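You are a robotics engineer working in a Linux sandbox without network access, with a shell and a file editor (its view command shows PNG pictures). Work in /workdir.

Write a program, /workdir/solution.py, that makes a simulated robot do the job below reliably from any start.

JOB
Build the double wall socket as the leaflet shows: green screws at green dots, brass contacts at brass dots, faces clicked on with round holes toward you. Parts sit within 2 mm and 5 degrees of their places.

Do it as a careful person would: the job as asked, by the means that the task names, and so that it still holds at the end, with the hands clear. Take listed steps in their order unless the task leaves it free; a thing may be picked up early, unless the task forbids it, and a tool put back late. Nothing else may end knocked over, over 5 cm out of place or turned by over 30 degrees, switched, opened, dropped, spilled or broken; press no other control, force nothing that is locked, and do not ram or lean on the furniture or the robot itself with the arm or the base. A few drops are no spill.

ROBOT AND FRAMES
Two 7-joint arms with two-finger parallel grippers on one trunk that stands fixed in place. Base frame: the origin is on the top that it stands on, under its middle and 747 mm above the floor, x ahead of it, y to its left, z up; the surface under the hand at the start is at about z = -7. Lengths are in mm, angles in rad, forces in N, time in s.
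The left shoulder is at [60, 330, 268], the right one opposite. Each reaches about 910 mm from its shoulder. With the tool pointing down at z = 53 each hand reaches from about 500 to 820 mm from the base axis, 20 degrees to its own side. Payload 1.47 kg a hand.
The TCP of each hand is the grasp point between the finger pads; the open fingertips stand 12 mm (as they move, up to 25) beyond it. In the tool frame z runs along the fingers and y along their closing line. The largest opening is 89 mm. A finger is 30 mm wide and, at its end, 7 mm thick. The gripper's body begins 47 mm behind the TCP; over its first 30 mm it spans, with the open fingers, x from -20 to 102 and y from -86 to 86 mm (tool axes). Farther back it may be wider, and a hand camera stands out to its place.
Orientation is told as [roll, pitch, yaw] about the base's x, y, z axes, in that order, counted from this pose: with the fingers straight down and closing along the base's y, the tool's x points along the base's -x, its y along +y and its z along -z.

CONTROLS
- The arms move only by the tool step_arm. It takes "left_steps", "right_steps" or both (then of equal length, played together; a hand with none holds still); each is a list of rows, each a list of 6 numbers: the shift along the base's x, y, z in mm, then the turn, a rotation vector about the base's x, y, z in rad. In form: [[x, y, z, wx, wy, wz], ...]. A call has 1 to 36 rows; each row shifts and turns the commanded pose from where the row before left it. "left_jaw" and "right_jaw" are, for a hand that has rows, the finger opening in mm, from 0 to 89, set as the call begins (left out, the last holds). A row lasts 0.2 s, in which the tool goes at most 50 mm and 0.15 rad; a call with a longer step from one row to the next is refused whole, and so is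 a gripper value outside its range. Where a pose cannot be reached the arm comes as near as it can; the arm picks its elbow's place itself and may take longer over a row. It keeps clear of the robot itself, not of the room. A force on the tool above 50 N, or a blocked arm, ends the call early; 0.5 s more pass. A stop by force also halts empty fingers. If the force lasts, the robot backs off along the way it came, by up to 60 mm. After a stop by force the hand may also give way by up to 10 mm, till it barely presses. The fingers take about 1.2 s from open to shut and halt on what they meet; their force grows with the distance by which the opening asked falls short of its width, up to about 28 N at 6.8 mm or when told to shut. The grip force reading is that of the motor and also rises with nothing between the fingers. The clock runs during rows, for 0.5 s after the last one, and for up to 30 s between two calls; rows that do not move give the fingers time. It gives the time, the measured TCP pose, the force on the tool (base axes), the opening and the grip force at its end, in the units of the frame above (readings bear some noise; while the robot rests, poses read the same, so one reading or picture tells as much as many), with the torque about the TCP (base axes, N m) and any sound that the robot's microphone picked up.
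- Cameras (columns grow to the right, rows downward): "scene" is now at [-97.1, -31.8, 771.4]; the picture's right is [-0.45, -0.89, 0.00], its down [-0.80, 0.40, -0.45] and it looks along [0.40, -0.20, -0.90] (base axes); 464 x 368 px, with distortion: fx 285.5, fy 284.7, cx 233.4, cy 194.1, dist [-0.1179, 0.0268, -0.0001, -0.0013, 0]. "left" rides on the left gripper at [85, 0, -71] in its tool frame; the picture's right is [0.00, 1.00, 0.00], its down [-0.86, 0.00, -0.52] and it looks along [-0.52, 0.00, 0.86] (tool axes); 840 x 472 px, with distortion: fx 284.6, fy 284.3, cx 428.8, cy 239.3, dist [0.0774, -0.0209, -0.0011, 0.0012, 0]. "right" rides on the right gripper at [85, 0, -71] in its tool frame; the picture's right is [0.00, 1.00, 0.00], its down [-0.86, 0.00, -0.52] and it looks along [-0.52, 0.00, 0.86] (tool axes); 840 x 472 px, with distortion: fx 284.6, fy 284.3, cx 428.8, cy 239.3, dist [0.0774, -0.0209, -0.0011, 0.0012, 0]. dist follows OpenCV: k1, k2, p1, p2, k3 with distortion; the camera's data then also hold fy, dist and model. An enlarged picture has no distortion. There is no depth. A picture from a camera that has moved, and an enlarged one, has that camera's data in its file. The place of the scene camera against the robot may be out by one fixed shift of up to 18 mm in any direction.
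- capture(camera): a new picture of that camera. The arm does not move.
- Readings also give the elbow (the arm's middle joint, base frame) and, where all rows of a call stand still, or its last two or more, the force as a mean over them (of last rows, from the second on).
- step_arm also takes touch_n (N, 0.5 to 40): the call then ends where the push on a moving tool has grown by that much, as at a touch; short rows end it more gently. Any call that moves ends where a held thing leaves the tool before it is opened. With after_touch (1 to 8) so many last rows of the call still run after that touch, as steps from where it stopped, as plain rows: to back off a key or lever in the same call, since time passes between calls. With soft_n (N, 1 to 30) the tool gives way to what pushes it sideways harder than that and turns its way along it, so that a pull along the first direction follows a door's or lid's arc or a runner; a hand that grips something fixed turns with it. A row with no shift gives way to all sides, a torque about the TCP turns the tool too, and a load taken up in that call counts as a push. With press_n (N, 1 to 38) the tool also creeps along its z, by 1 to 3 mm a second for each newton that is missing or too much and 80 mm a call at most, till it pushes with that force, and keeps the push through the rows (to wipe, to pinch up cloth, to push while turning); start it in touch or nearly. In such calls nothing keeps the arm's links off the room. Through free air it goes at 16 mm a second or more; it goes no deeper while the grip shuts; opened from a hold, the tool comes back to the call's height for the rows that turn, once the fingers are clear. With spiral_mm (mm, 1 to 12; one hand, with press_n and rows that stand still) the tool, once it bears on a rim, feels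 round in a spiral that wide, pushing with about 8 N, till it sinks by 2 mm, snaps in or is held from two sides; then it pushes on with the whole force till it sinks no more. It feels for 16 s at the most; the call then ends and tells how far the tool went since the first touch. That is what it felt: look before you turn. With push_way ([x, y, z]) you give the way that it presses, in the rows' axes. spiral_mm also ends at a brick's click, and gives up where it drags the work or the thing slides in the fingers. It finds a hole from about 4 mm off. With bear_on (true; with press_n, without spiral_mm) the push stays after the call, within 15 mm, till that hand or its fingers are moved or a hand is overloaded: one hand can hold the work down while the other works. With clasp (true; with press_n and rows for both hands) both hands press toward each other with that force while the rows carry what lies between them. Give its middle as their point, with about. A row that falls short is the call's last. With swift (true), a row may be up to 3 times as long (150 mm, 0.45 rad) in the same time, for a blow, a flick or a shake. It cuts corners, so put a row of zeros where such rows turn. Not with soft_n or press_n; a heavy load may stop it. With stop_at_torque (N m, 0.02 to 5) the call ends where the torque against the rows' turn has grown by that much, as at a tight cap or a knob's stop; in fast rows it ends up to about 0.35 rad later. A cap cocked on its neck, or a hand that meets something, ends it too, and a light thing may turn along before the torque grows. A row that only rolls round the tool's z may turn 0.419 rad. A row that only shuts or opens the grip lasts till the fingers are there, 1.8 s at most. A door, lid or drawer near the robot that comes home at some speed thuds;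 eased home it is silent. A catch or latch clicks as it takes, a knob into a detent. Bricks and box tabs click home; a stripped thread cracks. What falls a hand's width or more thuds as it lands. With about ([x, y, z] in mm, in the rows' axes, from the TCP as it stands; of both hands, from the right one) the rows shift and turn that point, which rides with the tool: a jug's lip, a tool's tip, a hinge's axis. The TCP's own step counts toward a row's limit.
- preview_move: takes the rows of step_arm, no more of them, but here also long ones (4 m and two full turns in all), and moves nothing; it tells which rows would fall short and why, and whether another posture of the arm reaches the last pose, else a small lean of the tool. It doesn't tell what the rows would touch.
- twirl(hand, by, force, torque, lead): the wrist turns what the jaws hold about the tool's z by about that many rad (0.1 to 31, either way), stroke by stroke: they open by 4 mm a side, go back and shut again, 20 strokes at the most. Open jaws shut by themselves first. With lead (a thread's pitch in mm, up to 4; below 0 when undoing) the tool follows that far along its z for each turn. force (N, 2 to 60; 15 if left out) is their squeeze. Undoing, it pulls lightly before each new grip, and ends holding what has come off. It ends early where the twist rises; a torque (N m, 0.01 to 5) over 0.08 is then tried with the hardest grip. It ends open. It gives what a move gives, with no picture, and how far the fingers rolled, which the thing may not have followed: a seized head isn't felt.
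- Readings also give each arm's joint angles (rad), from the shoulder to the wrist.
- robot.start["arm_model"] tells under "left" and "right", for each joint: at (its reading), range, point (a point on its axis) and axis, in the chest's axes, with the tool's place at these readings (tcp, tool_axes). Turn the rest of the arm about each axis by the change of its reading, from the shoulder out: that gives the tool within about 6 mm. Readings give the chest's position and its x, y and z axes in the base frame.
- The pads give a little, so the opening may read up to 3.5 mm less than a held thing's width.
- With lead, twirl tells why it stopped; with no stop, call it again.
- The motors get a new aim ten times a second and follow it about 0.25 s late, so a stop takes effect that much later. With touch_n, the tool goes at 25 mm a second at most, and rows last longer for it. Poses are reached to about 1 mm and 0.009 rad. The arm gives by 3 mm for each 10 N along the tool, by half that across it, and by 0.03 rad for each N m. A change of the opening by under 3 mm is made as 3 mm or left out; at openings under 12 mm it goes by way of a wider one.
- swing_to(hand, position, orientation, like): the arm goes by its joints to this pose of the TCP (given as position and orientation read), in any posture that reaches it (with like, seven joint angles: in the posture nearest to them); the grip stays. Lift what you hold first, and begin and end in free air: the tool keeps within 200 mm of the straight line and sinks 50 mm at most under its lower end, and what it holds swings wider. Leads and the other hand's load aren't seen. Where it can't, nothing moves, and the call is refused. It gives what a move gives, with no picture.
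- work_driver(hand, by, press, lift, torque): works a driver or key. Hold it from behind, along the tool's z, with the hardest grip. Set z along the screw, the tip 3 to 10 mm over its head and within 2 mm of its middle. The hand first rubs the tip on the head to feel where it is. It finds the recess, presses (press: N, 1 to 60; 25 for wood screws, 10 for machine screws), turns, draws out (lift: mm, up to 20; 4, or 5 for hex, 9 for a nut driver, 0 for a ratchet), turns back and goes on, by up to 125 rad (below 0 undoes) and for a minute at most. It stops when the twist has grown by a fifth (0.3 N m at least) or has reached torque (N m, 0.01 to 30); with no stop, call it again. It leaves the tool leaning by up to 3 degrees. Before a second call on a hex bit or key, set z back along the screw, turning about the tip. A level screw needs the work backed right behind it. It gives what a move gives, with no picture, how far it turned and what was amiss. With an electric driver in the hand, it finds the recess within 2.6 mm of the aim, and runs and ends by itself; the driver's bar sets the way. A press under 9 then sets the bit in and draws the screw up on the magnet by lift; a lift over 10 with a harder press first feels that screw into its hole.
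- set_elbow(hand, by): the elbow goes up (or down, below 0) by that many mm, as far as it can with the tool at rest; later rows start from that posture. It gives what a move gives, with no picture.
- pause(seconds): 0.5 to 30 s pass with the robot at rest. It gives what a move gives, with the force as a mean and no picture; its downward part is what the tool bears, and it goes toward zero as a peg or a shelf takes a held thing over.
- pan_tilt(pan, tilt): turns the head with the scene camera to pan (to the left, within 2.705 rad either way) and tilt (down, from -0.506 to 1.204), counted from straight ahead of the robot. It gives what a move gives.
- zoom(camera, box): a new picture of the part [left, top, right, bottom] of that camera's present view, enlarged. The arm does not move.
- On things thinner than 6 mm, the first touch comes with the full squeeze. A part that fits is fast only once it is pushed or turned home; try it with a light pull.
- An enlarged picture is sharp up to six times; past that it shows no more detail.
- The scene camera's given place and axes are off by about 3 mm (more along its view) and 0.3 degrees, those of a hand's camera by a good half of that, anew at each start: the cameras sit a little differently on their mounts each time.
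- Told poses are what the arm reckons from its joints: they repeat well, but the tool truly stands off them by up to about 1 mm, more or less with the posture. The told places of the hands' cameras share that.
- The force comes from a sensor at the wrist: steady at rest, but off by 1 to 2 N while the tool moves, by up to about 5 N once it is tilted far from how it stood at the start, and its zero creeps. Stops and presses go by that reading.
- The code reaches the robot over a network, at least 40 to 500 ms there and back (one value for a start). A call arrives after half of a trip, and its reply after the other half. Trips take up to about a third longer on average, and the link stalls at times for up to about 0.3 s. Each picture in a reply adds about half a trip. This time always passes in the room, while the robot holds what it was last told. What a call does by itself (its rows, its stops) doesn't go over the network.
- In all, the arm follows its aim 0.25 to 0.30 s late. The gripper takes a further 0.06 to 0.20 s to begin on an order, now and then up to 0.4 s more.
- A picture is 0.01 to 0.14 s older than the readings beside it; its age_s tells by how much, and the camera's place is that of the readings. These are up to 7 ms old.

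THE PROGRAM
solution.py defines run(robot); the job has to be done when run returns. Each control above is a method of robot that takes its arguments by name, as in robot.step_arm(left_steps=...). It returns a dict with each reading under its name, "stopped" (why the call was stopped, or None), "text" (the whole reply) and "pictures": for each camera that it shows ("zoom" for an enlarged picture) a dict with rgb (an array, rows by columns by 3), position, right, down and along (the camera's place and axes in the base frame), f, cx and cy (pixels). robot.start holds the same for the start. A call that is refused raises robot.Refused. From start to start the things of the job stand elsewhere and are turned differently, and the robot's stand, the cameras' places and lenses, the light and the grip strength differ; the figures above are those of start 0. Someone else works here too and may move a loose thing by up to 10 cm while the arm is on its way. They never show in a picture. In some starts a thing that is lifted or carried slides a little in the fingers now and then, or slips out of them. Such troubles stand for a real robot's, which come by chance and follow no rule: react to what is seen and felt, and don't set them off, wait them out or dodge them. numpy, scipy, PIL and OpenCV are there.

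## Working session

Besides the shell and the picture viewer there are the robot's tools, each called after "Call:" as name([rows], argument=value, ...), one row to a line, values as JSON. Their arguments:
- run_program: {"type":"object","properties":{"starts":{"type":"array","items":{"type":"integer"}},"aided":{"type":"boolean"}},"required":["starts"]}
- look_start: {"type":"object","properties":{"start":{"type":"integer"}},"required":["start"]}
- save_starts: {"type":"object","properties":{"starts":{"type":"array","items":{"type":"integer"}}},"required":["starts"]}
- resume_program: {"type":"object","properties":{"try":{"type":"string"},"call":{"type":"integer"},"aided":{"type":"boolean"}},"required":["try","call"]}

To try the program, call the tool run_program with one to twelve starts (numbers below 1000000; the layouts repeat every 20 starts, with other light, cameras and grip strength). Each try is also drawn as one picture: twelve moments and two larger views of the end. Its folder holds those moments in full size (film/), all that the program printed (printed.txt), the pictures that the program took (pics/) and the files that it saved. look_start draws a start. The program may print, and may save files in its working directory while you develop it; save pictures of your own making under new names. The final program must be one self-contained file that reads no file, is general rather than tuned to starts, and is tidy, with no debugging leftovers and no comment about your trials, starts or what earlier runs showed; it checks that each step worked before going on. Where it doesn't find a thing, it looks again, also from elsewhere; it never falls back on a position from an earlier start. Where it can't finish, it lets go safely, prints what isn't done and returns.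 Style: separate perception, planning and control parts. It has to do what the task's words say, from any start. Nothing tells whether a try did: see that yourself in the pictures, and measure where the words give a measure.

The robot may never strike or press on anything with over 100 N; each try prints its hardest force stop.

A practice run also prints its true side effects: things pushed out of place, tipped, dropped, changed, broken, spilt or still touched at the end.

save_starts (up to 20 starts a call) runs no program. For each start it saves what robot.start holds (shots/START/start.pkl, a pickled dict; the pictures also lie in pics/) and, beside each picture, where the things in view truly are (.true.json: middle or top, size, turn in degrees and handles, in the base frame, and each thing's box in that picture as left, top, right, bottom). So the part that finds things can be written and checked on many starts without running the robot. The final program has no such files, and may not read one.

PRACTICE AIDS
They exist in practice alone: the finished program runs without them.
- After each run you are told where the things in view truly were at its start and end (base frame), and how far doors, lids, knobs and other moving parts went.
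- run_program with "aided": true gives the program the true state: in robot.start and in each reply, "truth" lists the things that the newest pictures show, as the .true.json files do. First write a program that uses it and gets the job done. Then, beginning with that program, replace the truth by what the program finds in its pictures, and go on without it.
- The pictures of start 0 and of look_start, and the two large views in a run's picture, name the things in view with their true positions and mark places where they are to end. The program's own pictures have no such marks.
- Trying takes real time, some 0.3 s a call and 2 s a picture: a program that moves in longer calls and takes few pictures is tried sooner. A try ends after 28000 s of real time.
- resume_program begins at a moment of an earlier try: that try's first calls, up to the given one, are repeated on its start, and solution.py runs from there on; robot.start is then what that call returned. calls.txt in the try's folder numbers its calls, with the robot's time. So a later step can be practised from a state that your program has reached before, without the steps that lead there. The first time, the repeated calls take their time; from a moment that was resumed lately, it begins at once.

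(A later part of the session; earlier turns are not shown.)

```bash
cd /workdir/dev/src; cat 00_head.py 10_models.py
```

```text
"""Builds the double wall socket with two arms.

The file has five parts: geometry, part models, perception, planning and control, followed by the job itself.
Lengths are in mm and angles in rad. A pose is a 4 x 4 matrix in the base frame unless its name says otherwise.
"""
import itertools
from contextlib import suppress
from dataclasses import dataclass, field
from functools import cached_property, lru_cache

import cv2
import numpy as np
from scipy.spatial import ConvexHull, cKDTree
from scipy.spatial.transform import Rotation

# ======================================================================================================================
# Geometry
# ======================================================================================================================

PI = np.pi
UP = np.array([0.0, 0.0, 1.0])


def pose(shift=(0, 0, 0), turn=(0, 0, 0)):
    """The pose with this origin and this rotation vector."""
    result = np.eye(4)
    result[:3, :3] = cv2.Rodrigues(np.array(turn, float))[0]
    result[:3, 3] = shift
    return result


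def flat_pose(place, yaw):
    return pose(place, (0, 0, yaw))


def frame_of(place, axes):
    """The pose with this origin whose x, y and z axes are, as nearly as can be, the three given."""
    return pose(place, Rotation.from_matrix(np.array(axes, float).T).as_rotvec())


def inverse(frame):
    result = np.eye(4)
    result[:3, :3] = frame[:3, :3].T
    result[:3, 3] = -frame[:3, :3].T @ frame[:3, 3]
    return result


def apply(frame, points):
    return np.asarray(points, float) @ frame[:3, :3].T + frame[:3, 3]


def origin(frame):
    return frame[:3, 3].copy()


def shifted(frame, shift):
    """The frame moved by a shift given in base axes."""
    return pose(shift) @ frame


def raised(frame, height):
    return shifted(frame, UP * height)


def at_height(frame, height):
    return raised(frame, height - frame[2, 3])


def yaw_of(frame):
    return np.arctan2(frame[1, 0], frame[0, 0])


def tilt_of(frame):
    return np.arccos(np.clip(frame[2, 2], -1, 1))


def turn_between(first, second):
    """The shortest rotation vector, in base axes, from one frame's attitude to another's."""
    return Rotation.from_matrix(second[:3, :3] @ first[:3, :3].T).as_rotvec()


def twist_of(frame):
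    """A frame's origin and rotation vector as six numbers."""
    return np.r_[origin(frame), turn_between(np.eye(4), frame)]


def gap(first, second):
    """Distance and angle between two frames."""
    return np.linalg.norm(origin(second) - origin(first)), np.linalg.norm(turn_between(first, second))


def wrap(angle):
    return (angle + PI) % (2 * PI) - PI


def unit(vectors):
    vectors = np.asarray(vectors, float)
    return vectors / np.maximum(np.linalg.norm(vectors, axis=-1, keepdims=True), 1e-9)


def block(xs, ys, zs):
    """The corners of a box; a single number stands for the span from minus to plus that number."""
    return np.array(list(itertools.product(*[(-s, s) if np.isscalar(s) else s for s in (xs, ys, zs)])), float)


def prism(outline, axis, span):
    """The corners of a convex outline drawn out along one axis."""
    return np.vstack([np.insert(np.array(outline, float), axis, end, axis=1) for end in span])


def bevelled(xs, ys, zs, bevels):
    """The corners of a box whose top edges at low x, high x, low y and high y are cut back at 45 degrees."""
    layers = [block(xs, ys, [zs[0]])]
    for depth in sorted({0.0, *bevels}):
        cut = np.maximum(np.array(bevels) - depth, 0)
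        layers.append(block((xs[0] + cut[0], xs[1] - cut[1]), (ys[0] + cut[2], ys[1] - cut[3]), [zs[1] - depth]))
    return np.vstack(layers)


def mirrored(items, axis):
    flip = np.where(np.arange(3) == axis, -1.0, 1.0)
    return [*items, *[item * flip for item in items]]


def ring(centre, radii):
    angles = np.linspace(0, 2 * PI, 21)
    return np.array(centre) + np.c_[np.c_[np.cos(angles), np.sin(angles)] * radii, 0 * angles]


def rectangle(centre, half_x, half_y):
    return np.array(centre) + np.array([[1, 1, 0], [-1, 1, 0], [-1, -1, 0], [1, -1, 0], [1, 1, 0]]) * [half_x, half_y, 0]


class Shape:
    """A rigid thing made of convex solids, with lines (prints, holes) on its surface."""

    def __init__(self, solids, marks=(), spacing=2.0):
        self.solids, self.marks, self.spacing = solids, marks, spacing
        self.corners = np.vstack(solids)
        self.hulls = [ConvexHull(solid) for solid in solids]
        faces = [np.unique(hull.equations.round(5), axis=0) for hull in self.hulls]
        most = max(map(len, faces))
        self.planes = np.array([np.resize(planes, (most, 4)) for planes in faces], np.float32)
        self.middle = (self.corners.min(0) + self.corners.max(0)) / 2
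        self.radius = np.linalg.norm(self.corners - self.middle, axis=1).max()

    def heights(self, points):
        """Signed distances (solid, face, point) of points over the faces."""
        return self.planes[..., :3] @ np.asarray(points, np.float32).T + self.planes[..., 3:]

    def distance(self, points):
        """A lower bound on each point's distance from the shape; negative inside."""
        return self.heights(points).max(1).min(0)

    def hides(self, eye, points):
        """For each point, whether the shape lies between it and the eye (both in the shape's frame)."""
        near, far = self.heights(points) + 0.04, self.heights([eye]) + 0.04
        crossing = near / np.where(near == far, 1e-6, near - far)
        enter = np.where(near > 0, np.where(far > 0, 2, crossing), 0).max(1)
        leave = np.where((near <= 0) & (far > 0), crossing, 1).min(1)
        return (enter < leave).any(0)

    def creases(self):
        for solid, hull in zip(self.solids, self.hulls):
            for face, neighbours in enumerate(hull.neighbors):
                for apex, other in enumerate(neighbours):
                    if face < other and hull.equations[face, :3] @ hull.equations[other, :3] < 0.9:
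                        yield solid[np.delete(hull.simplices[face], apex)]

    def sample(self, segments):
        points, tangents = [np.empty((0, 3))], [np.empty((0, 3))]
        for start, end in segments:
            count = max(1, round(np.linalg.norm(end - start) / self.spacing))
            points.append(start + np.outer((np.arange(count) + 0.5) / count, end - start))
            tangents.append(np.tile(unit(end - start), (count, 1)))
        return np.vstack(points), np.vstack(tangents)

    @cached_property
    def surface(self):
        """Points spread evenly over the outside."""
        triangles = np.vstack([solid[hull.simplices] for solid, hull in zip(self.solids, self.hulls)])
        normals = np.vstack([hull.equations[:, :3] for hull in self.hulls])
        areas = np.linalg.norm(np.cross(triangles[:, 1] - triangles[:, 0], triangles[:, 2] - triangles[:, 0]), axis=1)
        random = np.random.default_rng(0)
        chosen = random.choice(len(areas), 600, p=areas / areas.sum())
        points = (triangles[chosen] * random.dirichlet((1, 1, 1), 600)[..., None]).sum(1)
        return points[self.distance(points + 0.05 * normals[chosen]) > 0]

    @cached_property
    def edges(self):
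        """Points and tangents along every line that a camera can see; seams between flush solids are left out."""
        points, tangents = self.sample(self.creases())
        side = unit(np.cross(tangents, [0.31, 0.53, 0.79]))
        inside = np.mean([self.distance(points + 0.1 * (side * np.cos(a) + np.cross(tangents, side) * np.sin(a))) < 0
                          for a in np.arange(24) * PI / 12], axis=0)
        keep = np.flatnonzero((np.abs(inside - 0.5) > 0.06) & (inside < 0.95))
        keep = keep[np.unique(points[keep].round(1), axis=0, return_index=True)[1]]
        printed = self.sample(pair for mark in self.marks for pair in zip(mark, mark[1:]))
        return np.vstack([points[keep], printed[0]]), np.vstack([tangents[keep], printed[1]])

# ======================================================================================================================
# Part models. Each has its origin under its middle and, when built in, the axes of the jig: x along the nests.
# ======================================================================================================================

NESTS = (26.0, -26.0)
TRAY_SLOTS = (45.0, 15.0, -15.0, -45.0)
GREEN_DOTS = [(8.0, y - 16.82, 0.33) for y in NESTS]
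BRASS_DOT = (0.0, 11.28, 15.92)
ROUND_HOLES = [(-23.0, 0.0, 18.56), (7.0, 0.0, 18.56)]


def jig_shape():
    post = prism([(34.52, 0), (34.52, 15.74), (36.43, 18.96), (57.05, 18.96), (57.05, 0)], 1, (-20.56, 20.56))
    ear_guide = prism([(17.14, 18.96), (17.14, 21.24), (19.14, 24.25), (20.56, 24.25), (20.56, 18.96)], 0, (41, 57.05))
    back_guide = prism([(17.65, 0), (17.65, 6.12), (19.62, 9.21), (21.56, 9.21), (21.56, 0)], 0, (18, 34.52))
    pad = block((18, 34.52), (9.05, 17.65), (0, 1.6))
    nest = mirrored([post, *mirrored([ear_guide, back_guide, pad], 1)], 0)
    return Shape([block(65.5, 61.5, (-12, 0)), *[solid + [0, y, 0] for y in NESTS for solid in nest]],
                 [ring(dot, 4.14) for dot in GREEN_DOTS], 2.5)


def tray_shape():
    spacers = [block(16, 12.6, (0, 5)) + [0, y, 0] for y in (-30, 0, 30)] + mirrored([block(16, (47.4, 57), (0, 5))], 1)
    return Shape([block(31, 62, (-6, 0)), *spacers], spacing=2.5)


def bracket_shape():
    sheet = (19.42, 20.4)
    neck = [(x, side * y) for x, y in [(34.5, 6.6), (35.5, 7.6), (40.2, 7.9), (45.5, 5.1), (50.8, 2.9)] for side in (1, -1)]
    ear = [(50.8, 2.9), (53, 5.07), (53, 13.6), (52.1, 15.7), (50, 16.6), (45.2, 16.6), (43.1, 15.7), (42.2, 13.6),
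           (42.2, 9.3), (49.5, 3)]
    end = [block((32.4, 33.38), 5.82, (0, 20.4)), block((33.38, 34.5), 5.82, sheet), prism(neck, 2, sheet),
           *mirrored([prism(ear, 2, sheet)], 1)]
    tab = [block((3.87, 12.08), (-10.33, -5.82), (0, 0.98)), block((3.87, 12.08), (-11.31, -10.33), (0, 11.26))]
    hexagon = np.array([(np.sin(angle), np.cos(angle)) for angle in np.arange(6) * PI / 3])
    screw = [prism(hexagon * 3.28 + [8, 6.72], 1, (-14.88, -11.31)), prism(hexagon * 1.8 + [8, 6.72], 1, (-10.33, -4.53))]
    holes = [ring((41.4, 0, 19.9), (2, 3.1)), *mirrored([ring((47.8, 11.6, 19.9), 1.9)], 1)]
    return Shape([block(32.4, 5.82, (0, 0.98)), *mirrored(end, 0), *tab, *screw], mirrored(holes, 0))


def back_shape():
    body, rim, b = (0, 12.81), (12.81, 15.82), 1.02
    ends = mirrored([block((24.61, 31.62), 7.71, body), bevelled((24.61, 29.5), (-7.71, 7.71), rim, (b, b, 0, 0))], 0)
    middle = [block(24.61, 7.71, (0, 3.92)), bevelled((-24.61, 24.61), (-3.08, 3.08), (3.92, 15.82), (0, 0, b, b))]
    dotted_side = [block(31.62, (7.71, 17.03), body), bevelled((-29.5, 29.5), (7.71, 14.88), rim, (b, b, b, b))]
    notched_side = [block(31.62, (-9.55, -7.71), body), bevelled((-29.5, 29.5), (-9.55, -7.71), rim, (0, 0, 0, b)),
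                    *[block(xs, (-17.03, -9.55), body) for xs in ((-31.62, 2.81), (13.14, 31.62))],
                    *[bevelled(xs, (-14.88, -9.55), rim, (b, b, b, 0)) for xs in ((-29.5, 2.81), (13.14, 29.5))]]
    return Shape([*ends, *middle, *dotted_side, *notched_side], [ring(BRASS_DOT, 2.06)])


def contact_shape():
    side = [block(24, (1.4, 1.98), (0, 11.9)), *mirrored([block((12.05, 24), (0.61, 1.84), (11.9, 17.9))], 0)]
    return Shape([block(24, 1.4, (0, 0.8)), *mirrored(side, 1)], spacing=1.2)


def face_shape():
    slots = [rectangle(np.add(hole, (10.5, y, 0)), length, 1.1) for hole in ROUND_HOLES
             for y, length in ((6.3, 4.4), (-6.3, 3.5))]
    return Shape([block(31.63, 17.04, (0, 11.86)), bevelled((-29.05, 29.05), (-14.52, 14.52), (11.86, 18.46), [1.03] * 4)],
                 [*slots, *[ring(hole, 2.7) for hole in ROUND_HOLES]])


def plate_shape():
    sheet = (0, 5.0)
    side = [(end * x, y) for x, y in [(58, 41.39), (58, 55.6), (56.7, 58.7), (53.6, 60)] for end in (1, -1)]
    return Shape([block(29.91, 10.7, sheet), *mirrored([block((29.91, 58), 41.39, sheet)], 0),
                  *mirrored([prism(side, 2, sheet)], 1)], spacing=3.0)


@dataclass(frozen=True)
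class Site:
    """A box on a part, two opposite sides of which the pads can take."""
    centre: tuple
    half: tuple
    axis: int  # the fingers close along this axis of the part


@dataclass(frozen=True, eq=False)
class Kind:
    name: str
    shape: Shape
    tone: str  # the colour class of its surface
    mark: tuple = None  # colour class and places of what tells one end from the other
    sites: tuple = ()  # where it can be held; it is built in by the first
    tip_height: float = 0.0  # of the fingertips over its underside while it is built in
    spare: float = 10.0  # how much wider than the part the fingers come down
    drop: float = 0.0  # how far above its seat it is guided well enough to be let go


def box_sites(half, top):
    """The sites of a box-like part: across it, along it, and from its top to its underside."""
    body = (0, 0, half[2])
    return Site(body, half, 1), Site(body, half, 0), Site((0, 0, top / 2), (*half[:2], top / 2), 2)


JIG = Kind("jig", jig_shape(), "grey", ("green", GREEN_DOTS))
TRAY = Kind("tray", tray_shape(), "warm")
BRACKET = Kind("bracket", bracket_shape(), "brass", ("green", [(8, -13.5, 7.5), (8, -7, 7)]),
               (Site((8, -12.6, 6.7), (3, 2.3, 3), 1), Site((0, 0, 0.5), (30, 5.8, 0.5), 1),
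                *[Site((x, 0, 19.9), (3, 16.6, 0.5), 1) for x in (47.5, -47.5)]), 3.0, 16.0, 2.0)
BACK = Kind("back", back_shape(), "dark", ("warm", [BRASS_DOT]), box_sites((31.6, 17, 6.4), 15.8), 3.5, 10.0, 5.0)
BRASS = Kind("brass contact", contact_shape(), "brass", None, box_sites((24, 2, 9), 18), 11.0, 12.0, 7.0)
TINNED = Kind("tinned contact", BRASS.shape, "silver", None, BRASS.sites, 11.0, 12.0, 7.0)
FACE = Kind("face", face_shape(), "light", ("dark", ROUND_HOLES), box_sites((31.6, 17, 5.9), 18.5), 3.0, 10.0, 2.8)
PLATE = Kind("wall plate", plate_shape(), "light", None, (Site((0, 0, 2.5), (29, 10.7, 2.5), 1),), 1.5, 14.0, 7.5)

# A leaflet leans back on its stand; the origin is the middle of its lower edge.
LEAFLET = Shape([prism([(0, 0), (146, 265), (193, 0)], 1, (-210, 210))])


def tip_reach(opening):
    """How far the fingertips stand beyond the TCP; they swing on links."""
    return np.sqrt(55.0 ** 2 - (opening / 2 - 8.93) ** 2) - 29.7


def rounded(half_width, top, bottom, radius):
    """The outline of a rectangle with rounded corners."""
    corner = [(half_width - radius * a, radius * b) for a, b in ((1, 0), (0.293, 0.293), (0, 1))]
    return [(side * x, end + way * z) for x, z in corner for side in (1, -1) for end, way in ((top, 1), (bottom, -1))]


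@lru_cache(maxsize=64)
def finger_shape(opening, with_links=True):
    """Both fingers in the tool frame."""
    finger = [prism(rounded(14.7, -38.05, -0.85, 2.9), 1, (0, 2.1)), prism(rounded(15.45, -38.1, 0, 2.3), 1, (2.1, 7.1)),
              block(7.5, (7.1, 14), (-45, -10.8))]
    if with_links:
        finger.append(np.vstack([block(17, (3, 22), [-36]), block(17, (0, 50), [-75])]))
    return Shape(mirrored([solid + [0, opening / 2, tip_reach(opening)] for solid in finger], 1), spacing=1.2)
```

```bash
cd /workdir/dev/src; cat 20_fit.py 30_find.py
```

```text
# ======================================================================================================================
# Perception
# ======================================================================================================================

class View:
    """An undistorted picture with the pose of its camera and the (shape, pose) bodies that screen part of it."""

    def __init__(self, picture, camera, screens=()):
        self.rgb = np.asarray(picture["rgb"], np.float32)
        self.camera, self.screens = camera, screens
        self.focal = picture["f"]
        self.centre = np.array([picture["cx"], picture["cy"]])

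    def project(self, points):
        local = apply(inverse(self.camera), points)
        return self.focal * local[..., :2] / np.maximum(local[..., 2:], 1.0) + self.centre

    def contains(self, pixels, margin=3):
        return ((pixels >= margin) & (pixels < np.array(self.rgb.shape[1::-1]) - 1 - margin)).all(-1)

    def on_level(self, pixels, height):
        """Where the rays through these pixels meet a level plane."""
        pixels = np.asarray(pixels, float)
        rays = np.insert((pixels - self.centre) / self.focal, 2, 1.0, axis=-1) @ self.camera[:3, :3].T
        return origin(self.camera) + rays * (height - self.camera[2, 3]) / np.minimum(rays[..., 2:], -1e-3)

    def sees(self, points, bodies=()):
        """For each point, whether it is in the picture and behind neither the screens nor these further bodies."""
        seen = self.contains(self.project(points))
        for shape, place in [*self.screens, *bodies]:
            if seen.any():
                local = inverse(place)
                seen[seen] = ~shape.hides(apply(local, origin(self.camera)), apply(local, points[seen]))
        return seen

    def tone(self, name, points):
        """For a table (rows, columns) of points, how much each looks like a colour class; zero outside the picture."""
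        pixels = self.project(points)
        return look_up(self.tones[name], pixels) * self.contains(pixels, 0)

    @cached_property
    def tones(self):
        return tones(self)

    @cached_property
    def smooth(self):
        return cv2.GaussianBlur(self.rgb, (0, 0), 0.8)

    @cached_property
    def slopes(self):
        return [cv2.Sobel(self.smooth, -1, *order, scale=1 / 8) for order in ((1, 0), (0, 1))]

    @cached_property
    def grain(self):
        return float(np.median(np.linalg.norm(self.slopes[0][::3, ::3], axis=-1))) + 0.1


def camera_pose(picture):
    return frame_of(picture["position"], [picture["right"], picture["down"], picture["along"]])


def zoom_box(lens, points):
    """A box of the raw picture, in its proportions, round points given in the camera's frame."""
    size = np.array(lens["rgb"].shape[1::-1])
    rays = np.clip(points[:, :2] / np.maximum(points[:, 2:], 1.0), -1.5, 1.5)
    square = np.minimum((rays ** 2).sum(1, keepdims=True), 2.5)
    pixels = lens["f"] * rays * (1 + lens["dist"][0] * square + lens["dist"][1] * square ** 2) + [lens["cx"], lens["cy"]]
    half = size / 2 * np.clip(((np.ptp(pixels, axis=0) + 24) / size).max(), 1 / 6, 1)
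    centre = np.clip((pixels.min(0) + pixels.max(0)) / 2, half, size - half)
    return [int(round(value)) for value in (*(centre - half), *(centre + half))]


def look_up(image, pixels):
    return cv2.remap(image, pixels.astype(np.float32), None, cv2.INTER_LINEAR, borderMode=cv2.BORDER_REPLICATE)


class EdgeScan:
    """The picture edges that lie across a shape's visible lines, and how the lines move with the shape's pose."""

    def __init__(self, view, shape, place, screens, reach, most):
        local, tangents = shape.edges
        points = apply(place, local)
        along = view.project(points + 0.01 * tangents @ place[:3, :3].T) - view.project(points)
        self.scale = view.focal / max(apply(inverse(view.camera) @ place, shape.middle)[2], 30.0)
        chosen = np.flatnonzero(np.linalg.norm(along, axis=1) > 0.003 * self.scale)
        chosen = chosen[view.sees(points[chosen], [*screens, (shape, place)])]
        self.chosen = chosen = np.sort(np.random.default_rng(0).permutation(chosen)[:most])
        if not len(chosen):
            return
        self.pixels = view.project(points[chosen])
        along = unit(along[chosen])
        self.normals = along[:, ::-1] * [1, -1]
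        nudges = np.diag([1e-2] * 3 + [1e-4] * 3)
        self.jacobian = np.stack([((view.project(apply(place @ pose(d[:3], d[3:]), local[chosen])) - self.pixels)
                                   * self.normals).sum(1) / d.sum() for d in nudges], axis=1)
        self.reach = int(np.clip(reach * self.scale, 6, 120))
        self.find_peaks(view, along)

    def find_peaks(self, view, along):
        """Tables (line point, offset) of the nearest edge's place and its distinctness from 0 to 1."""
        offsets = np.arange(-self.reach, self.reach + 1)
        grid = self.pixels[:, None] + offsets[:, None] * self.normals[:, None]
        dx, dy = [np.mean([look_up(slope, grid + side * along[:, None]) for side in (-1.5, 0, 1.5)], axis=0)
                  for slope in view.slopes]
        across, lengthwise = [np.linalg.norm(dx * way[:, :1, None] + dy * way[:, 1:, None], axis=-1)
                              for way in (self.normals, along)]
        before, after = np.roll(across, 1, 1), np.roll(across, -1, 1)
        clear = np.maximum(across - 1.2 * lengthwise - 1.3 * view.grain, 0)
        weight = clear / (clear + view.grain + 0.012 * look_up(view.smooth, grid).mean(-1))
        peak = (across > before) & (across >= after) & (weight > 0.2)
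        peak[:, [0, -1]] = False
        place = offsets + np.where(peak, 0.5 * (after - before) / np.maximum(2 * across - before - after, 1e-6), 1e3)
        index = np.arange(len(offsets))
        lower = np.maximum.accumulate(np.where(peak, index, -10000), axis=1)
        upper = np.minimum.accumulate(np.where(peak, index, 10000)[:, ::-1], axis=1)[:, ::-1]
        nearest = np.where(index - lower < upper - index, lower, upper).clip(0, index[-1])
        self.peak_place = np.take_along_axis(place, nearest, 1).astype(np.float32)
        self.peak_weight = np.take_along_axis(weight * peak, nearest, 1).astype(np.float32)

    def match(self, twists, width):
        """For each trial twist: where the line points ought to lie, and how much each one counts."""
        moved = (twists @ self.jacobian.T).astype(np.float32)
        cell = np.arange(len(self.chosen)), (moved + self.reach + 0.5).astype(int).clip(0, 2 * self.reach)
        aim = self.peak_place[cell]
        miss = (aim - moved) / max(width * self.scale, 0.9)
        return aim, self.peak_weight[cell] * np.exp(-0.5 * np.minimum(miss * miss, 50))


@dataclass
class Fit:
    pose: np.ndarray
    support: float  # the share of the visible lines that the pictures confirm
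    count: int  # the number of visible line points


def fit_pose(views, shape, guess, spread, screens=(), depth=0.0, trials=120):
    """Lays a shape's lines on the edges in the views.

    spread is the expected error of the guess along and about the base's axes, and depth a further one along the line
    of sight; screens are (shape, pose) bodies that may stand in the way. Many trial poses are drawn to the nearest
    edges and the best supported one is kept.
    """
    sight = np.r_[unit(origin(guess) - origin(views[0].camera)), 0, 0, 0]
    errors = np.vstack([np.diag(spread), depth * sight]) @ np.kron(np.eye(2), guess[:3, :3])
    size = np.linalg.norm([*np.multiply(spread, np.repeat([1, shape.radius / 2], 3)), depth / 6])
    stiffness = 6.0 * np.linalg.inv(errors.T @ errors)
    random = np.random.default_rng(1)
    place, support, count = guess, 0.0, 0
    for share, number, most in ((1.0, trials, 260), (0.3, trials // 3, 320), (0.0, 1, 900)):
        if number < 1:
            continue
        scans = [EdgeScan(view, shape, place, screens, 2.2 * size * share + 1, most) for view in views]
        scans = [scan for scan in scans if len(scan.chosen)]
        count = sum(len(scan.chosen) for scan in scans)
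        if count < 12:
            return Fit(place, 0.0, count)
        jacobian = np.vstack([scan.jacobian for scan in scans])
        products = (jacobian[:, :, None] * jacobian[:, None]).reshape(-1, 36)
        home = twist_of(inverse(place) @ guess)
        twists = random.normal(size=(number, 7)) @ errors * share
        twists[0] = 0
        for width in np.geomspace(np.clip(0.25 * size * share, 0.25, 1.2), 0.13, 8):
            aim, weight = np.concatenate([scan.match(twists, width) for scan in scans], axis=2)
            normal = (weight @ products).reshape(-1, 6, 6) + stiffness
            twists = np.linalg.solve(normal, ((weight * aim) @ jacobian + stiffness @ home)[..., None])[..., 0]
        supports = np.concatenate([scan.match(twists, 0.2)[1] for scan in scans], axis=1).mean(1)
        best = np.argmax(supports - 0.0005 * ((twists - home) @ stiffness * (twists - home)).sum(1))
        place, support = place @ pose(twists[best, :3], twists[best, 3:]), float(supports[best])
    return Fit(place, support, count)

def ramp(values, low, high):
    return np.clip((values - low) / (high - low), 0, 1)


def tones(view):
    """For each colour class, how much each pixel belongs to it. Brightness is taken against the blue table's."""
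    red, green, blue = cv2.split(view.smooth)
    warmth = (red - blue) / (red + blue + 10)
    table = ramp(warmth, -0.26, -0.44) * ramp(blue - green, 0, 8)
    level = (red + green + blue) / 3 / (np.median(blue[table > 0.9]) if (table > 0.9).mean() > 0.01 else 130)
    warm = ramp(warmth, 0.15, 0.27) * ramp(level, 0.1, 0.25)
    plain = (1 - table) * ramp(warmth, 0.33, 0.23)
    ink = cv2.morphologyEx(level, cv2.MORPH_BLACKHAT, np.ones((9, 9))) * plain
    return {"table": table, "warm": warm, "silver": plain, "print": plain * ramp(cv2.blur(ink, (41, 41)), 0.03, 0.06),
            "brass": np.maximum(ramp(warmth, 0.0, 0.2), ramp(level, 1.15, 1.4)),
            "dark": plain * ramp(level, 1.0, 0.72), "light": plain * ramp(level, 0.7, 1.05),
            "grey": plain * ramp(warmth, 0.14, 0.06) * ramp(level, 1.65, 1.35),
            "green": ramp((green - red) / (green + red + 10), 0.06, 0.2) * ramp(green - 0.75 * blue, 0, 8)}


def level_grid(low, high, cell):
    """Points (row, column, 3) at zero height, with x along the columns and y along the rows."""
    return np.dstack(np.meshgrid(np.arange(low[0], high[0], cell), np.arange(low[1], high[1], cell), [0.0]))


CELL = 2.0
UPRIGHT = 0


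@lru_cache(maxsize=None)
def resting_poses(shape):
    """The ways a shape can lie on a level top at zero height, with its middle over the origin; upright comes first."""
    planes = np.unique(ConvexHull(shape.corners).equations.round(3), axis=0)
    downs = [-UP]
    for plane in planes:
        height = -(plane[:3] @ shape.middle + plane[3])
        others = planes[planes[:, :3] @ plane[:3] < 0.95]
        margins = -(others @ [*(shape.middle + height * plane[:3]), 1])
        steady = (margins > 0.09 * height * np.linalg.norm(np.cross(others[:, :3], plane[:3]), axis=1)).all()
        if steady and (np.array(downs) @ plane[:3]).max() < 0.95:
            downs.append(plane[:3])
    poses = [pose(turn=Rotation.align_vectors([-UP], [down])[0].as_rotvec()) @ pose(-shape.middle) for down in downs]
    return [raised(place, -apply(place, shape.corners)[:, 2].min()) for place in poses]


@lru_cache(maxsize=None)
def stencil(shape, rest):
    """Two heights, and the masks of a resting shape's plan at these heights and of a band round it."""
    place = resting_poses(shape)[rest]
    top = apply(place, shape.corners)[:, 2].max()
    reach = CELL * np.ceil((shape.radius + 8) / CELL)
    grid = level_grid((-reach, -reach), (reach + 1, reach + 1), CELL)
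    heights = np.linspace(0.4, top - 0.4, 20)
    solid = np.array([shape.distance(apply(inverse(place), grid.reshape(-1, 3) + UP * height)) < 0.5
                      for height in heights]).reshape(20, *grid.shape[:2])
    outside = cv2.distanceTransform((~solid.any(0)).astype(np.uint8), cv2.DIST_L2, 5) * CELL
    masks = [solid[:3].any(0), solid[-4:].any(0), (outside > 2.5) & (outside < 7.5)]
    return (heights[1], heights[-2]), [(mask / mask.sum()).astype(np.float32) for mask in masks]


def spot(view, kind, floor, rest=UPRIGHT, least=0.5):
    """Rough poses at which the colours in a picture fit a part that rests at this height, each after its score."""
    shape, eye = kind.shape, origin(view.camera)
    heights, masks = stencil(shape, rest)
    rows, columns = view.rgb.shape[:2]
    ground = view.on_level([(0, 0), (columns, 0), (0, rows), (columns, rows)], floor)[:, :2]
    reach = 1.15 * (eye[2] - floor) + shape.radius
    grid = level_grid(np.maximum(ground.min(0), eye[:2] - reach), np.minimum(ground.max(0), eye[:2] + reach), CELL)
    low, high = [view.tone(kind.tone, grid + UP * (floor + height)) for height in heights]
    layers = [0.5 * low, 0.5 * high, -np.minimum(low, high)]
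    middle = len(masks[0]) // 2
    yaws = np.arange(0, 180 if rest == UPRIGHT else 360, 7.5)
    scores = np.array([sum(cv2.filter2D(layer, -1, cv2.warpAffine(mask, turn, mask.shape)) for layer, mask in zip(layers, masks))
                       for turn in (cv2.getRotationMatrix2D((middle, middle), -yaw, 1) for yaw in yaws)])
    best = scores.max(0) * view.contains(view.project(grid + UP * floor))
    found = []
    while best.max() > least and len(found) < 5:
        cell = np.unravel_index(best.argmax(), best.shape)
        yaw = np.radians(yaws[scores[:, cell[0], cell[1]].argmax()])
        found.append((best[cell], flat_pose(grid[cell] + UP * floor, yaw) @ resting_poses(shape)[rest]))
        best[np.linalg.norm(grid - grid[cell], axis=-1) < 0.7 * shape.radius] = 0
    return found


def tone_share(view, tone, points, bodies):
    """How much the visible ones of these points are of a colour class, or None if none is visible."""
    points = points[view.sees(points, bodies)]
    return float(view.tone(tone, points[None]).mean()) if len(points) else None


def surface_share(view, tone, shape, place, bodies):
    return tone_share(view, tone, apply(place, shape.surface), [*bodies, (shape, place)]) or 0.0


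def mark_evidence(view, kind, place):
    """From -1 to 1: whether the part's mark is seen where this pose puts it rather than where half a turn would."""
    if kind.mark is None:
        return 0.0
    tone, points = kind.mark
    points = (np.array(points)[:, None] + block(0.7, 0.7, [0])).reshape(-1, 3)
    here, there = [view.tone(tone, apply(place @ flat_pose((0, 0, 0), yaw), points)[None]).mean() for yaw in (0, PI)]
    return float(here - there)


def recognise(view, kind, guess, spread, bodies, depth):
    """The fit of a part of this kind that lies about as guessed, either way round, or None if there is none."""
    turns = (0, PI) if kind.mark and tilt_of(guess) < 0.6 else (0,)
    fits = [fit_pose([view], kind.shape, guess @ flat_pose((0, 0, 0), turn), spread, bodies, depth, 300) for turn in turns]
    fit = max(fits, key=lambda fit: fit.support + 0.3 * mark_evidence(view, kind, fit.pose))
    return fit if looks_right(view, kind, fit, bodies) else None


def looks_right(view, kind, fit, bodies):
    """Whether outline and colour are those of this kind. Glare says nothing of a metal: brass has to look yellow."""
    tone, share = ("warm", 0.3) if kind.tone == "brass" else (kind.tone, 0.55)
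    return fit.support > 0.38 and fit.count > 60 and surface_share(view, tone, kind.shape, fit.pose, bodies) > share


def find_leaflets(view, table):
    """The poses of the leaflets in a picture: printed white sheets that rise from the table along a straight edge."""
    grid = level_grid((250, -1200), (950, 900), 6.0) + UP * table
    foot = grid[view.tone("table", grid - [5, 0, 0]) * view.tone("light", grid + [5, 0, 0]) > 0.5]
    foot = foot[::1 + len(foot) // 500]
    across = np.linspace(-200, 200, 11)
    probes = [("table", [(-10, y, 0) for y in across]), ("light", [(4, y, 7) for y in across]),
              ("table", [(4, y, 7) for y in (-240, -225, 225, 240)]),
              ("print", [(0.56 * z, y, z) for y in across[1::2] for z in (50, 125, 200)])]
    places = np.array([flat_pose(point, yaw) for point in foot for yaw in np.linspace(-0.6, 0.6, 31)]).reshape(-1, 4, 4)
    if not len(places):
        return []
    scores = np.ones(len(places))
    for tone, points in probes:
        points = np.array(points) @ places[:, :3, :3].transpose(0, 2, 1) + places[:, None, :3, 3]
        scores *= np.where(view.contains(view.project(points)), view.tone(tone, points), 0.75).mean(1)
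    found = []
    while scores.max() > 0.45:
        found.append(places[scores.argmax()])
        scores[np.linalg.norm(places[:, :3, 3] - origin(found[-1]), axis=1) < 350] = 0
    return found


@dataclass(eq=False)
class Thing:
    kind: Kind
    pose: np.ndarray
    seated: bool = False  # built in and checked
    misses: list = field(default_factory=list)  # the tool poses at which taking it has failed

    @property
    def body(self):
        return self.kind.shape, self.pose

    @property
    def middle(self):
        return apply(self.pose, self.kind.shape.middle)


class Bench:
    """What is known of the table and the things on it."""
    CORNERS = (-150, -900), (800, 900)

    def __init__(self):
        self.table = -6.0  # a first guess, until the jig has been measured
        self.leaflets, self.things = [], []
        self.grid = level_grid(*self.CORNERS, CELL)
        self.bare = np.zeros(self.grid.shape[:2], bool)

    def all_of(self, kind):
        return [thing for thing in self.things if thing.kind is kind]

    def loose(self, kind):
        return [thing for thing in self.all_of(kind) if not thing.seated]

    def bodies(self, place, reach=60.0, without=None):
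        """The (shape, pose) of the things round a place."""
        return [thing.body for thing in self.things
                if thing is not without and np.linalg.norm((thing.middle - place)[:2]) < reach + thing.kind.shape.radius]

    def note_bare(self, view):
        """Adds where this picture shows the bare table."""
        points = self.grid + UP * self.table
        steep = np.linalg.norm((points - origin(view.camera))[..., :2], axis=-1) < 1.2 * (view.camera[2, 3] - self.table)
        self.bare |= steep & (view.tone("table", points) > 0.7)

    def room(self):
        """A function that gives for points their level distance from all that isn't bare table."""
        distances = cv2.distanceTransform(self.bare.astype(np.uint8), cv2.DIST_L2, 5) * CELL
        return lambda points: look_up(distances, (points[None, :, :2] - self.CORNERS[0]) / CELL)[0]
```

```bash
cd /workdir/dev/src; cat 40_plan.py 60_control.py
```

```text
# ======================================================================================================================
# Planning
# ======================================================================================================================

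DOWN = np.diag([-1.0, 1.0, -1.0, 1.0])  # the tool's attitude at zero roll, pitch and yaw
HIGH = 370.0  # at this TCP height the hand clears everything on the table
HEADROOM = 52.0  # over the table, what travels clears the parts and the jig
JOINT_MARGIN = 0.04

# Spheres (centre, radius) round the gripper's body and camera, in the tool frame.
HAND_SPHERES = np.array([(0, 0, -72, 28), (0, 50, -62, 28), (0, -50, -62, 28), (45, 0, -78, 28), (80, 0, -72, 30),
                         (0, 0, -120, 50), (0, 0, -185, 46)], float)


def tool_pose(place, yaw, lean=(0, 0)):
    """The tool pointing down, turned by yaw, then leant by a level rotation vector."""
    return pose(place, (*lean, 0)) @ flat_pose((0, 0, 0), yaw) @ DOWN


def yaw_and_lean(tool):
    lean = unit(np.cross(UP, -tool[:3, 2])) * tilt_of(tool @ DOWN)
    return yaw_of(pose(turn=-lean) @ tool @ DOWN), lean[:2]


def backed_off(tool, rise):
    """The tool drawn back along its fingers until it is that much higher."""
    return tool @ pose((0, 0, rise / tool[2, 2]))


def line(start, goal, step, turn_step):
    """Evenly spaced poses after start up to goal."""
    shift, turn = origin(goal) - origin(start), turn_between(start, goal)
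    count = max(1, int(np.ceil(max(np.linalg.norm(shift) / step, np.linalg.norm(turn) / turn_step))))
    attitude = shifted(start, -origin(start))
    return [pose(origin(start) + shift * share, turn * share) @ attitude for share in np.arange(1, count + 1) / count]


class Chain:
    """The kinematics of one arm."""

    def __init__(self, start, hand):
        model = start["arm_model"][hand]
        chest = frame_of(start["chest position"], start["chest axes"])
        self.home = np.array(model["at"])
        self.low, self.high = np.array(model["range"]).T
        self.points = apply(chest, model["point"])
        self.axes = unit(model["axis"]) @ chest[:3, :3].T
        self.tool = chest @ frame_of(model["tcp"], model["tool_axes"])
        self.cross = np.cross(np.eye(3), self.axes[:, None])
        self.base = self.points[0, :2]
        self.sense = -np.sign(self.axes[0, 2])  # the two arms count their upright joints in opposite ways

    def forward(self, angles):
        """The tool pose, and a point on each joint's axis with its direction."""
        change = (angles - self.home)[:, None, None]
        turns = np.eye(3) + np.sin(change) * self.cross + (1 - np.cos(change)) * self.cross @ self.cross
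        frame, points, axes = np.eye(4), np.empty((7, 3)), np.empty((7, 3))
        turn, shift = frame[:3, :3], frame[:3, 3]
        for joint in range(7):
            points[joint], axes[joint] = turn @ self.points[joint] + shift, turn @ self.axes[joint]
            turn[:] = turn @ turns[joint]
            shift[:] = points[joint] - turn @ self.points[joint]
        return frame @ self.tool, points, axes

    def solve(self, angles, goal):
        """The posture that reaches goal with the least joint motion, or None if that leaves a joint's range."""
        for _ in range(25):
            tool, points, axes = self.forward(angles)
            miss = np.r_[(origin(goal) - origin(tool)) / 300, turn_between(tool, goal)]
            if np.abs(miss).max() < 2e-3:
                return angles if self.slack(angles) > 0 else None
            jacobian = np.vstack([np.cross(axes, origin(tool) - points).T / 300, axes.T])
            step = jacobian.T @ np.linalg.solve(jacobian @ jacobian.T + 1e-3 * np.eye(6), miss)
            angles = angles + step / max(1, np.abs(step).max() / 0.4)
        return None

    def slack(self, angles):
        return min((angles - self.low).min(), (self.high - angles).min())

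    def bearing(self, tool):
        """Distance and direction of the tool from the arm's base."""
        offset = origin(tool)[:2] - self.base
        return np.linalg.norm(offset), np.arctan2(offset[1], offset[0])

    def natural(self, goal):
        """The posture with the elbow up that reaches goal, or None."""
        direction = self.bearing(goal @ pose((0, 0, -200)))[1]
        wrist = wrap(yaw_and_lean(goal)[0] - direction - PI)
        angles = self.solve(np.array([-self.sense * direction, 0, 0, 2.2, 0, 1, self.sense * wrist]), goal)
        return angles if angles is not None and self.slack(angles) > JOINT_MARGIN else None


def column_distance(points, place, heights):
    """Distances of points from an upright line segment."""
    return np.hypot(np.linalg.norm(points[:, :2] - place, axis=1), points[:, 2] - np.clip(points[:, 2], *heights))


def arm_clearance(bench, chain, angles):
    """The least room between the arm and the table, the leaflets, the mast and the two arms' columns."""
    tool, joints, _ = chain.forward(angles)
    hand = np.vstack([apply(tool, HAND_SPHERES[:, :3]), joints[5]])
    centres = np.vstack([hand, np.linspace(joints[3], joints[5], 5)[:-1]])
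    radii = np.r_[HAND_SPHERES[:, 3], [48] * 5]
    other_base = chain.base * [1, -1]
    distances = [centres[:, 2] - bench.table - 22, column_distance(centres, (0, 0), (0, 800)) - 45,
                 column_distance(centres, other_base, (0, 200)) - 52, column_distance(centres, other_base, (230, 560)) - 80,
                 *[LEAFLET.distance(apply(inverse(place), centres)) - 8 for place in bench.leaflets]]
    own_column = column_distance(hand, chain.base, (0, 280)) - 52 - radii[:len(hand)]
    return min((np.array(distances) - radii).min(), own_column.min())


def trace(bench, chain, angles, path, load=None):
    """The posture at the end of a path, or None if the arm or its load (points in the tool frame) can't follow it."""
    least = min(0.0, arm_clearance(bench, chain, angles) - 2)
    for tool in path:
        angles = chain.solve(angles, tool)
        if angles is None or arm_clearance(bench, chain, angles) < least:
            return None
        if load is not None and load_clearance(bench, chain, apply(tool, load)) < 0:
            return None
    return angles


def load_clearance(bench, chain, points):
    columns = [column_distance(points, place, (0, 300)).min() - 52 for place in (chain.base, chain.base * [1, -1], (0, 0))]
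    return min(*columns, *[LEAFLET.distance(apply(inverse(place), points)).min() - 4 for place in bench.leaflets])


def crossings(chain, angles, start, goal):
    """Ways from start to goal, straight and curved round the arm's base; the wrist turns the way that it has room."""
    (yaw, lean), (last_yaw, last_lean) = yaw_and_lean(start), yaw_and_lean(goal)
    (radius, direction), (last_radius, last_direction) = chain.bearing(start), chain.bearing(goal)
    wrist = chain.sense * angles[6] - (last_direction - direction)
    spin = wrap(wrist + last_yaw - yaw) - wrist
    count = 2 + int(max(gap(start, goal)[0] / 45, abs(spin) / 0.3, np.linalg.norm(last_lean - lean) / 0.15))
    shares = np.arange(1, count + 1) / count
    straight = origin(start) + np.outer(shares, origin(goal) - origin(start))
    directions = direction + shares * (last_direction - direction)
    for bulge in (None, 0, 90, -90):
        places = straight.copy()
        if bulge is not None:
            radii = radius + shares * (last_radius - radius) + bulge * np.sin(PI * shares)
            places[:, :2] = chain.base + radii[:, None] * np.c_[np.cos(directions), np.sin(directions)]
        yield [tool_pose(place, yaw + share * spin, lean + share * (last_lean - lean))
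               for place, share in zip(places, shares)]


def routes(bench, chain, angles, start, goal, load):
    """Clear paths between two poses over the work, lowest first, each with the posture it ends in."""
    for level in (None, 190.0, HIGH):
        ends = [tool if level is None else at_height(tool, max(level, tool[2, 3])) for tool in (start, goal)]
        for crossing in crossings(chain, angles, *ends):
            crossing = [raised(tool, max(0, bench.table + HEADROOM - 3 - apply(tool, load)[:, 2].min()))
                        for tool in [ends[0], *crossing]]
            path = [*line(start, crossing[0], 60, 0.3), *crossing[1:], *line(crossing[-1], goal, 60, 0.3)]
            last = trace(bench, chain, angles, path, load)
            if last is not None:
                yield path, last


# ======================================================================================================================
# Control
# ======================================================================================================================

class Setback(Exception):
    """A step went wrong in a way that another try may mend."""


class Arm:
    """Moves one arm, works its gripper and takes pictures with its camera."""

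    def __init__(self, robot, bench, hand):
        self.robot, self.bench, self.hand = robot, bench, hand
        self.side = 1 if hand == "left" else -1
        self.chain = Chain(robot.start, hand)
        self.read(robot.start)
        self.aim = self.tool  # the commanded pose, on which the next rows build
        self.lens = robot.capture(camera=hand)["pictures"][hand]
        self.mount = inverse(self.tool) @ camera_pose(self.lens)
        self.correction = np.eye(4)  # from the told to the true camera
        self.parked = self.ready = False

    def read(self, reply):
        def reading(name):
            return np.array(reply[f"{self.hand}_{name}"], float)

        self.tool = pose(reading("position"), Rotation.from_euler("xyz", reading("orientation")).as_rotvec()) @ DOWN
        self.angles, self.force, self.opening = reading("joint angles"), reading("ft_force"), float(reading("opening"))
        self.heard = str(reply.get("heard") or "")

    def rows(self, path):
        return [[*map(float, origin(after) - origin(before)), *map(float, turn_between(before, after))]
                for before, after in zip([self.aim, *path], path)]

    def can_follow(self, path):
        """Asks the robot whether it reaches these poses without meeting itself."""
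        path = path[::-1][::1 + len(path) // 36][::-1]
        try:
            return "short" not in self.robot.preview_move(**{f"{self.hand}_steps": self.rows(path)})["text"]
        except self.robot.Refused:
            return False

    def step(self, path, **options):
        """Plays poses as rows and tells why they ended early, if they did."""
        for first in range(0, len(path), 36):
            batch, start = path[first:first + 36], self.aim
            reply = self.robot.step_arm(**{f"{self.hand}_steps": self.rows(batch)}, **options)
            self.read(reply)
            self.aim = batch[-1]
            if reply["stopped"]:
                way = unit(origin(self.aim) - origin(start))
                on_line = shifted(self.aim, way * (way @ (origin(self.tool) - origin(self.aim))))
                self.aim = on_line if "row's line" in reply["stopped"] and near(on_line, self.tool) else self.tool
                return reply["stopped"]
        return None

    def follow(self, path, step=35.0, turn_step=0.14):
        """Moves through free air."""
        poses = [tool for start, goal in zip([self.aim, *path], path) for tool in line(start, goal, step, turn_step)]
        for _ in range(3):
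            stopped = self.step([*poses, path[-1]])
            if stopped:
                raise Setback(stopped)
            if near(self.tool, self.aim):
                return
            self.aim = self.tool
            poses = line(self.aim, path[-1], step, turn_step)
        raise Setback(f"the {self.hand} arm falls short of a pose")

    def feel(self, goal, step=3.0, force=4.0):
        """Moves straight to goal, or until it touches something; tells whether it did."""
        stopped = self.step(line(self.aim, goal, step, 0.02), touch_n=force)
        if stopped and "as was asked" not in stopped:
            raise Setback(stopped)
        return bool(stopped)

    def settle(self, goal):
        """Creeps to goal, and learns from where the tool ends how far the reckoned aim has drifted."""
        self.follow([goal], 1.0, 0.01)
        self.aim = shifted(self.aim, 0.5 * (origin(self.tool) - origin(self.aim)))

    def set_jaw(self, opening):
        self.step([self.aim], **{f"{self.hand}_jaw": float(np.clip(opening, 0, 89))})

    def swing(self, goal, like):
        orientation = Rotation.from_matrix((goal @ DOWN)[:3, :3]).as_euler("xyz")
        self.read(self.robot.swing_to(hand=self.hand, position=origin(goal).tolist(), orientation=orientation.tolist(),
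                                      like=like.tolist()))
        self.aim = self.tool

    def straighten(self):
        """Brings the elbow back up where long moves have let it wander."""
        like = self.chain.natural(self.aim)
        if like is not None and 0.25 < np.abs(like - self.angles).max() < 2:
            postures = np.linspace(self.angles, like, 7)
            if all(arm_clearance(self.bench, self.chain, angles) > 0 and self.chain.forward(angles)[0][2, 3]
                   > min(self.tool[2, 3] - 4, self.bench.table + 100) for angles in postures):
                with suppress(self.robot.Refused):
                    self.swing(self.aim, like)

    def travel(self, goal, load=None, then=()):
        """Goes over the work to goal if that, and the poses to follow then, can be reached; tells whether it went."""
        tips = finger_shape(self.opening, False).corners
        load = tips if load is None else np.vstack([tips, load])
        for path, _ in itertools.islice(routes(self.bench, self.chain, self.angles, self.aim, goal, load), 5):
            if self.can_follow([*path, *then]):
                self.parked = False
                self.follow(path, 46.0)
                return True
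        return False

    def park(self):
        """Goes up and out to its own side, where it is out of the other arm's way."""
        goal = tool_pose((self.chain.base[0] + 60, self.chain.base[1] + self.side * 380, HIGH), -self.side * PI / 2)
        if not self.parked and not self.travel(goal):
            raise Setback(f"the {self.hand} arm finds no way to its side")
        self.parked = True

    def view(self, box=None):
        """An undistorted picture of the whole field of view, or of a box in it."""
        box = box or [0, 0, *self.lens["rgb"].shape[1::-1]]
        picture = self.robot.zoom(camera=self.hand, box=box)["pictures"]["zoom"]
        return View(picture, camera_pose(picture) @ self.correction, [(finger_shape(self.opening), self.tool)])

    def close_up(self, points):
        """An enlarged picture that holds these points."""
        return self.view(zoom_box(self.lens, apply(inverse(self.tool @ self.mount), points)))

    def calibrate(self):
        """Finds from the fingers' outlines how the camera truly sits on the gripper."""
        errors = []
        for opening in (30, 50, 70, 89):
            self.set_jaw(opening)
            self.step([self.aim])
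            fingers = finger_shape(self.opening, False)
            view = self.close_up(apply(self.tool, fingers.corners))
            view.screens = []
            fit = fit_pose([view], fingers, self.tool, (2.5, 2.5, 2.5, 0.003, 0.003, 0.003), trials=250)
            if fit.support > 0.3:
                errors.append(twist_of(inverse(view.camera) @ self.tool @ inverse(fit.pose) @ view.camera))
        if errors:
            self.correction = pose(*np.median(errors, axis=0).reshape(2, 3))
            self.mount = self.mount @ self.correction


def near(first, second):
    """Whether two tool poses agree as well as the arm can hold a pose."""
    distance, angle = gap(first, second)
    return distance < 2.2 and angle < 0.022
```

```bash
cd /workdir/dev; cat lib.py ed.py build.py t_find.py x_collect.py list.py
```

```text
import glob,pickle,sys,time
for _f in sorted(glob.glob('/workdir/dev/src/*.py')): exec(compile(open(_f).read(),_f,'exec'))
np.set_printoptions(precision=2,suppress=True,linewidth=170)
def overlay(view,items,screens=(),zoom=1,crop=None,gain=1):
    im=np.clip(view.rgb[...,::-1]*gain,0,255).astype(np.uint8);off=np.zeros(2)
    if crop:
        uv=view.project(apply(items[0][1],items[0][0].corners));c=(uv.min(0)+uv.max(0))/2;zoom=min(np.array(crop)/(np.ptp(uv,axis=0)+20));off=np.array(crop)/2-c*zoom
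    im=cv2.warpAffine(im,np.c_[np.eye(2)*zoom,off],crop or (int(im.shape[1]*zoom),int(im.shape[0]*zoom)),flags=cv2.INTER_CUBIC)
    for (sh,T),col in zip(items,itertools.cycle([(0,0,255),(0,255,0),(255,0,255),(0,255,255)])):
        P=apply(T,sh.edges[0]);P=P[view.sees(P,[*screens,*items])]
        for p in view.project(P)*zoom+off: cv2.circle(im,(int(p[0]*16),int(p[1]*16)),12,col,-1,cv2.LINE_AA,4)
    return im
def grid(ims,cols,out):
    ims=list(ims)
    while len(ims)%cols: ims.append(ims[0]*0)
    cv2.imwrite('/workdir/view/'+out,np.vstack([np.hstack(ims[i:i+cols]) for i in range(0,len(ims),cols)]))
def six(T): return np.r_[origin(T),np.degrees(Rotation.from_matrix(T[:3,:3]).as_euler('xyz'))]
def V(d):
    return View(dict(rgb=cv2.imdecode(d['jpg'],1),f=d['f'],cx=d['c'][0],cy=d['c'][1]),d['camera'],[(finger_shape(d['opening']),d['tool'])])
def bgr(v,size=None):
    im=v.rgb[...,::-1].astype(np.uint8);return cv2.resize(im,size,interpolation=cv2.INTER_AREA) if size else im.copy()
import glob
def sub(old,new,count=1):
    hits=[f for f in sorted(glob.glob('/workdir/dev/src/*.py')) if old in open(f).read()]
    assert len(hits)==1,(len(hits),old)
    s=open(hits[0]).read();assert count is None or s.count(old)==count,(s.count(old),old)
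    open(hits[0],'w').write(s.replace(old,new))
def between(start,end,new):
    hits=[f for f in sorted(glob.glob('/workdir/dev/src/*.py')) if start in open(f).read()]
    assert len(hits)==1,(len(hits),start)
    s=open(hits[0]).read();assert s.count(start)==1,start;i=s.index(start);j=s.index(end,i+1) if end else len(s)
    open(hits[0],'w').write(s[:i]+new+s[j:])
"""usage: build.py [extra files...]  -> /workdir/solution.py = src/*.py + extras"""
import glob,sys
s=''.join(open(f).read() for f in sorted(glob.glob('/workdir/dev/src/*.py'))).rstrip()+'\n'
for f in sys.argv[1:]: s+='\n\n'+open(f).read()
open('/workdir/solution.py','w').write(s)
from lib import *
K={'socket bracket':BRACKET,'socket back':BACK,'socket face':FACE,'wall plate':PLATE}
for k in (BRACKET,BACK,FACE,BRASS,PLATE): print(k.name,[six(p)[2:5].round().tolist() for p in resting_poses(k.shape)])
for s in (0,3,4,9,14,18):
    o,T=pickle.load(open(f'../runs/014_start{s}/survey.pkl','rb'));tb=[t for t in T if t['name']=='socket back'][0]['foot_top_z'][0]
    hit={};false=[];t0=time.time()
    for d in o:
        if 'wide' not in d['name']:continue
        v=V(d)
        if d['name']=='wide0':
            print('  leaflets',[(apply(p,[96,0,0])[:2].round(),round(np.degrees(yaw_of(p))-90)) for p in find_leaflets(v,-6)],[(t['centre'][:2],t['yaw']) for t in T if t['name']=='leaflet']);continue
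        for k in (JIG,TRAY,BRACKET,BACK,FACE,PLATE):
            for sc,p in spot(v,k,tb+(10 if k is PLATE else 0)):
                m=[t for t in T if K.get(t['name']) is k and np.hypot(*(origin(p)-t['centre'])[:2])<20]
                if m: hit.setdefault((k.name,*m[0]['centre'][:2]),[]).append(round(float(sc),2))
                else: false.append((k.name[:5],round(float(sc),2),*origin(p)[:2].astype(int).tolist()))
    print(s,round(time.time()-t0,1));print('  ',[(k[0],v) for k,v in hit.items()]);print('  other',' '.join('%s:%.2f@%d,%d'%f for f in sorted(false)))
import pickle,sys,time
from types import SimpleNamespace
def run(robot):
    bench=SimpleNamespace(table=-5,leaflets=[]);out=[]
    arms=[Arm(robot,bench,h) for h in('left','right')]
    for a in arms: a.follow([at_height(a.aim,HIGH)])
    def keep(name,a,v,**k):
        out.append(dict(name=name,hand=a.hand,jpg=cv2.imencode('.png',v.rgb.astype(np.uint8))[1],camera=v.camera,f=v.focal,c=v.centre,tool=a.tool,opening=a.opening,**k))
    things={}
    for a,b in (arms,arms[::-1]):
        b.park();s=a.side
        for i,(x,y,yaw,lean) in enumerate([(330,60,0,-.55),(340,60,0,0),(270,90,PI,0),(380,400,PI,0),(440,330,PI/2,0)]):
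            ok=a.travel(tool_pose((x,s*y,HIGH-20*(i>0)),s*yaw,(0,lean)))
            if not ok: print('no way',a.hand,i);continue
            q=a.angles;a.straighten()
            if i==1:
                t=time.time();a.calibrate();print(a.hand,twist_of(a.correction).round(3),round(time.time()-t,1))
            v=a.view();keep(f'wide{i}',a,v)
            tr=robot.capture(camera=a.hand)['truth'] if i else []
            for t in tr:
                key=(t['name'],*t['centre']);new=key not in things
                c=np.array(t['centre']);d=c-origin(v.camera)
                things.setdefault(key,t)
                if 'shot' not in things[key] and t['name'] in('socket bracket','socket back','socket face','wall plate') and np.hypot(*d[:2])<350 and v.sees(c+block(50,50,[0])).all():
                    things[key]['shot']=1;r=t['size'][0]/2+12
                    keep('close',a,a.close_up(c+block(r,r,[0])),thing=t)
    pickle.dump((out,list(things.values())),open('survey.pkl','wb'))
import json,pickle,glob
for s in range(20):
    st=pickle.load(open(f'shots/{s}/start.pkl','rb'))
    th={}
    for f in glob.glob(f'shots/{s}/pics/*.true.json'):
        for t in json.load(open(f))['things']:
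            th[(t['name'],tuple(t.get('centre',t.get('top',[]))))]=t
    print('---',s,st['left_position'],st['right_position'],st['head pan, tilt'],st['chest position'])
    for k in sorted(th):
        t=th[k]
        print('  ',{a:b for a,b in t.items() if a not in('box','size')}.values())
```

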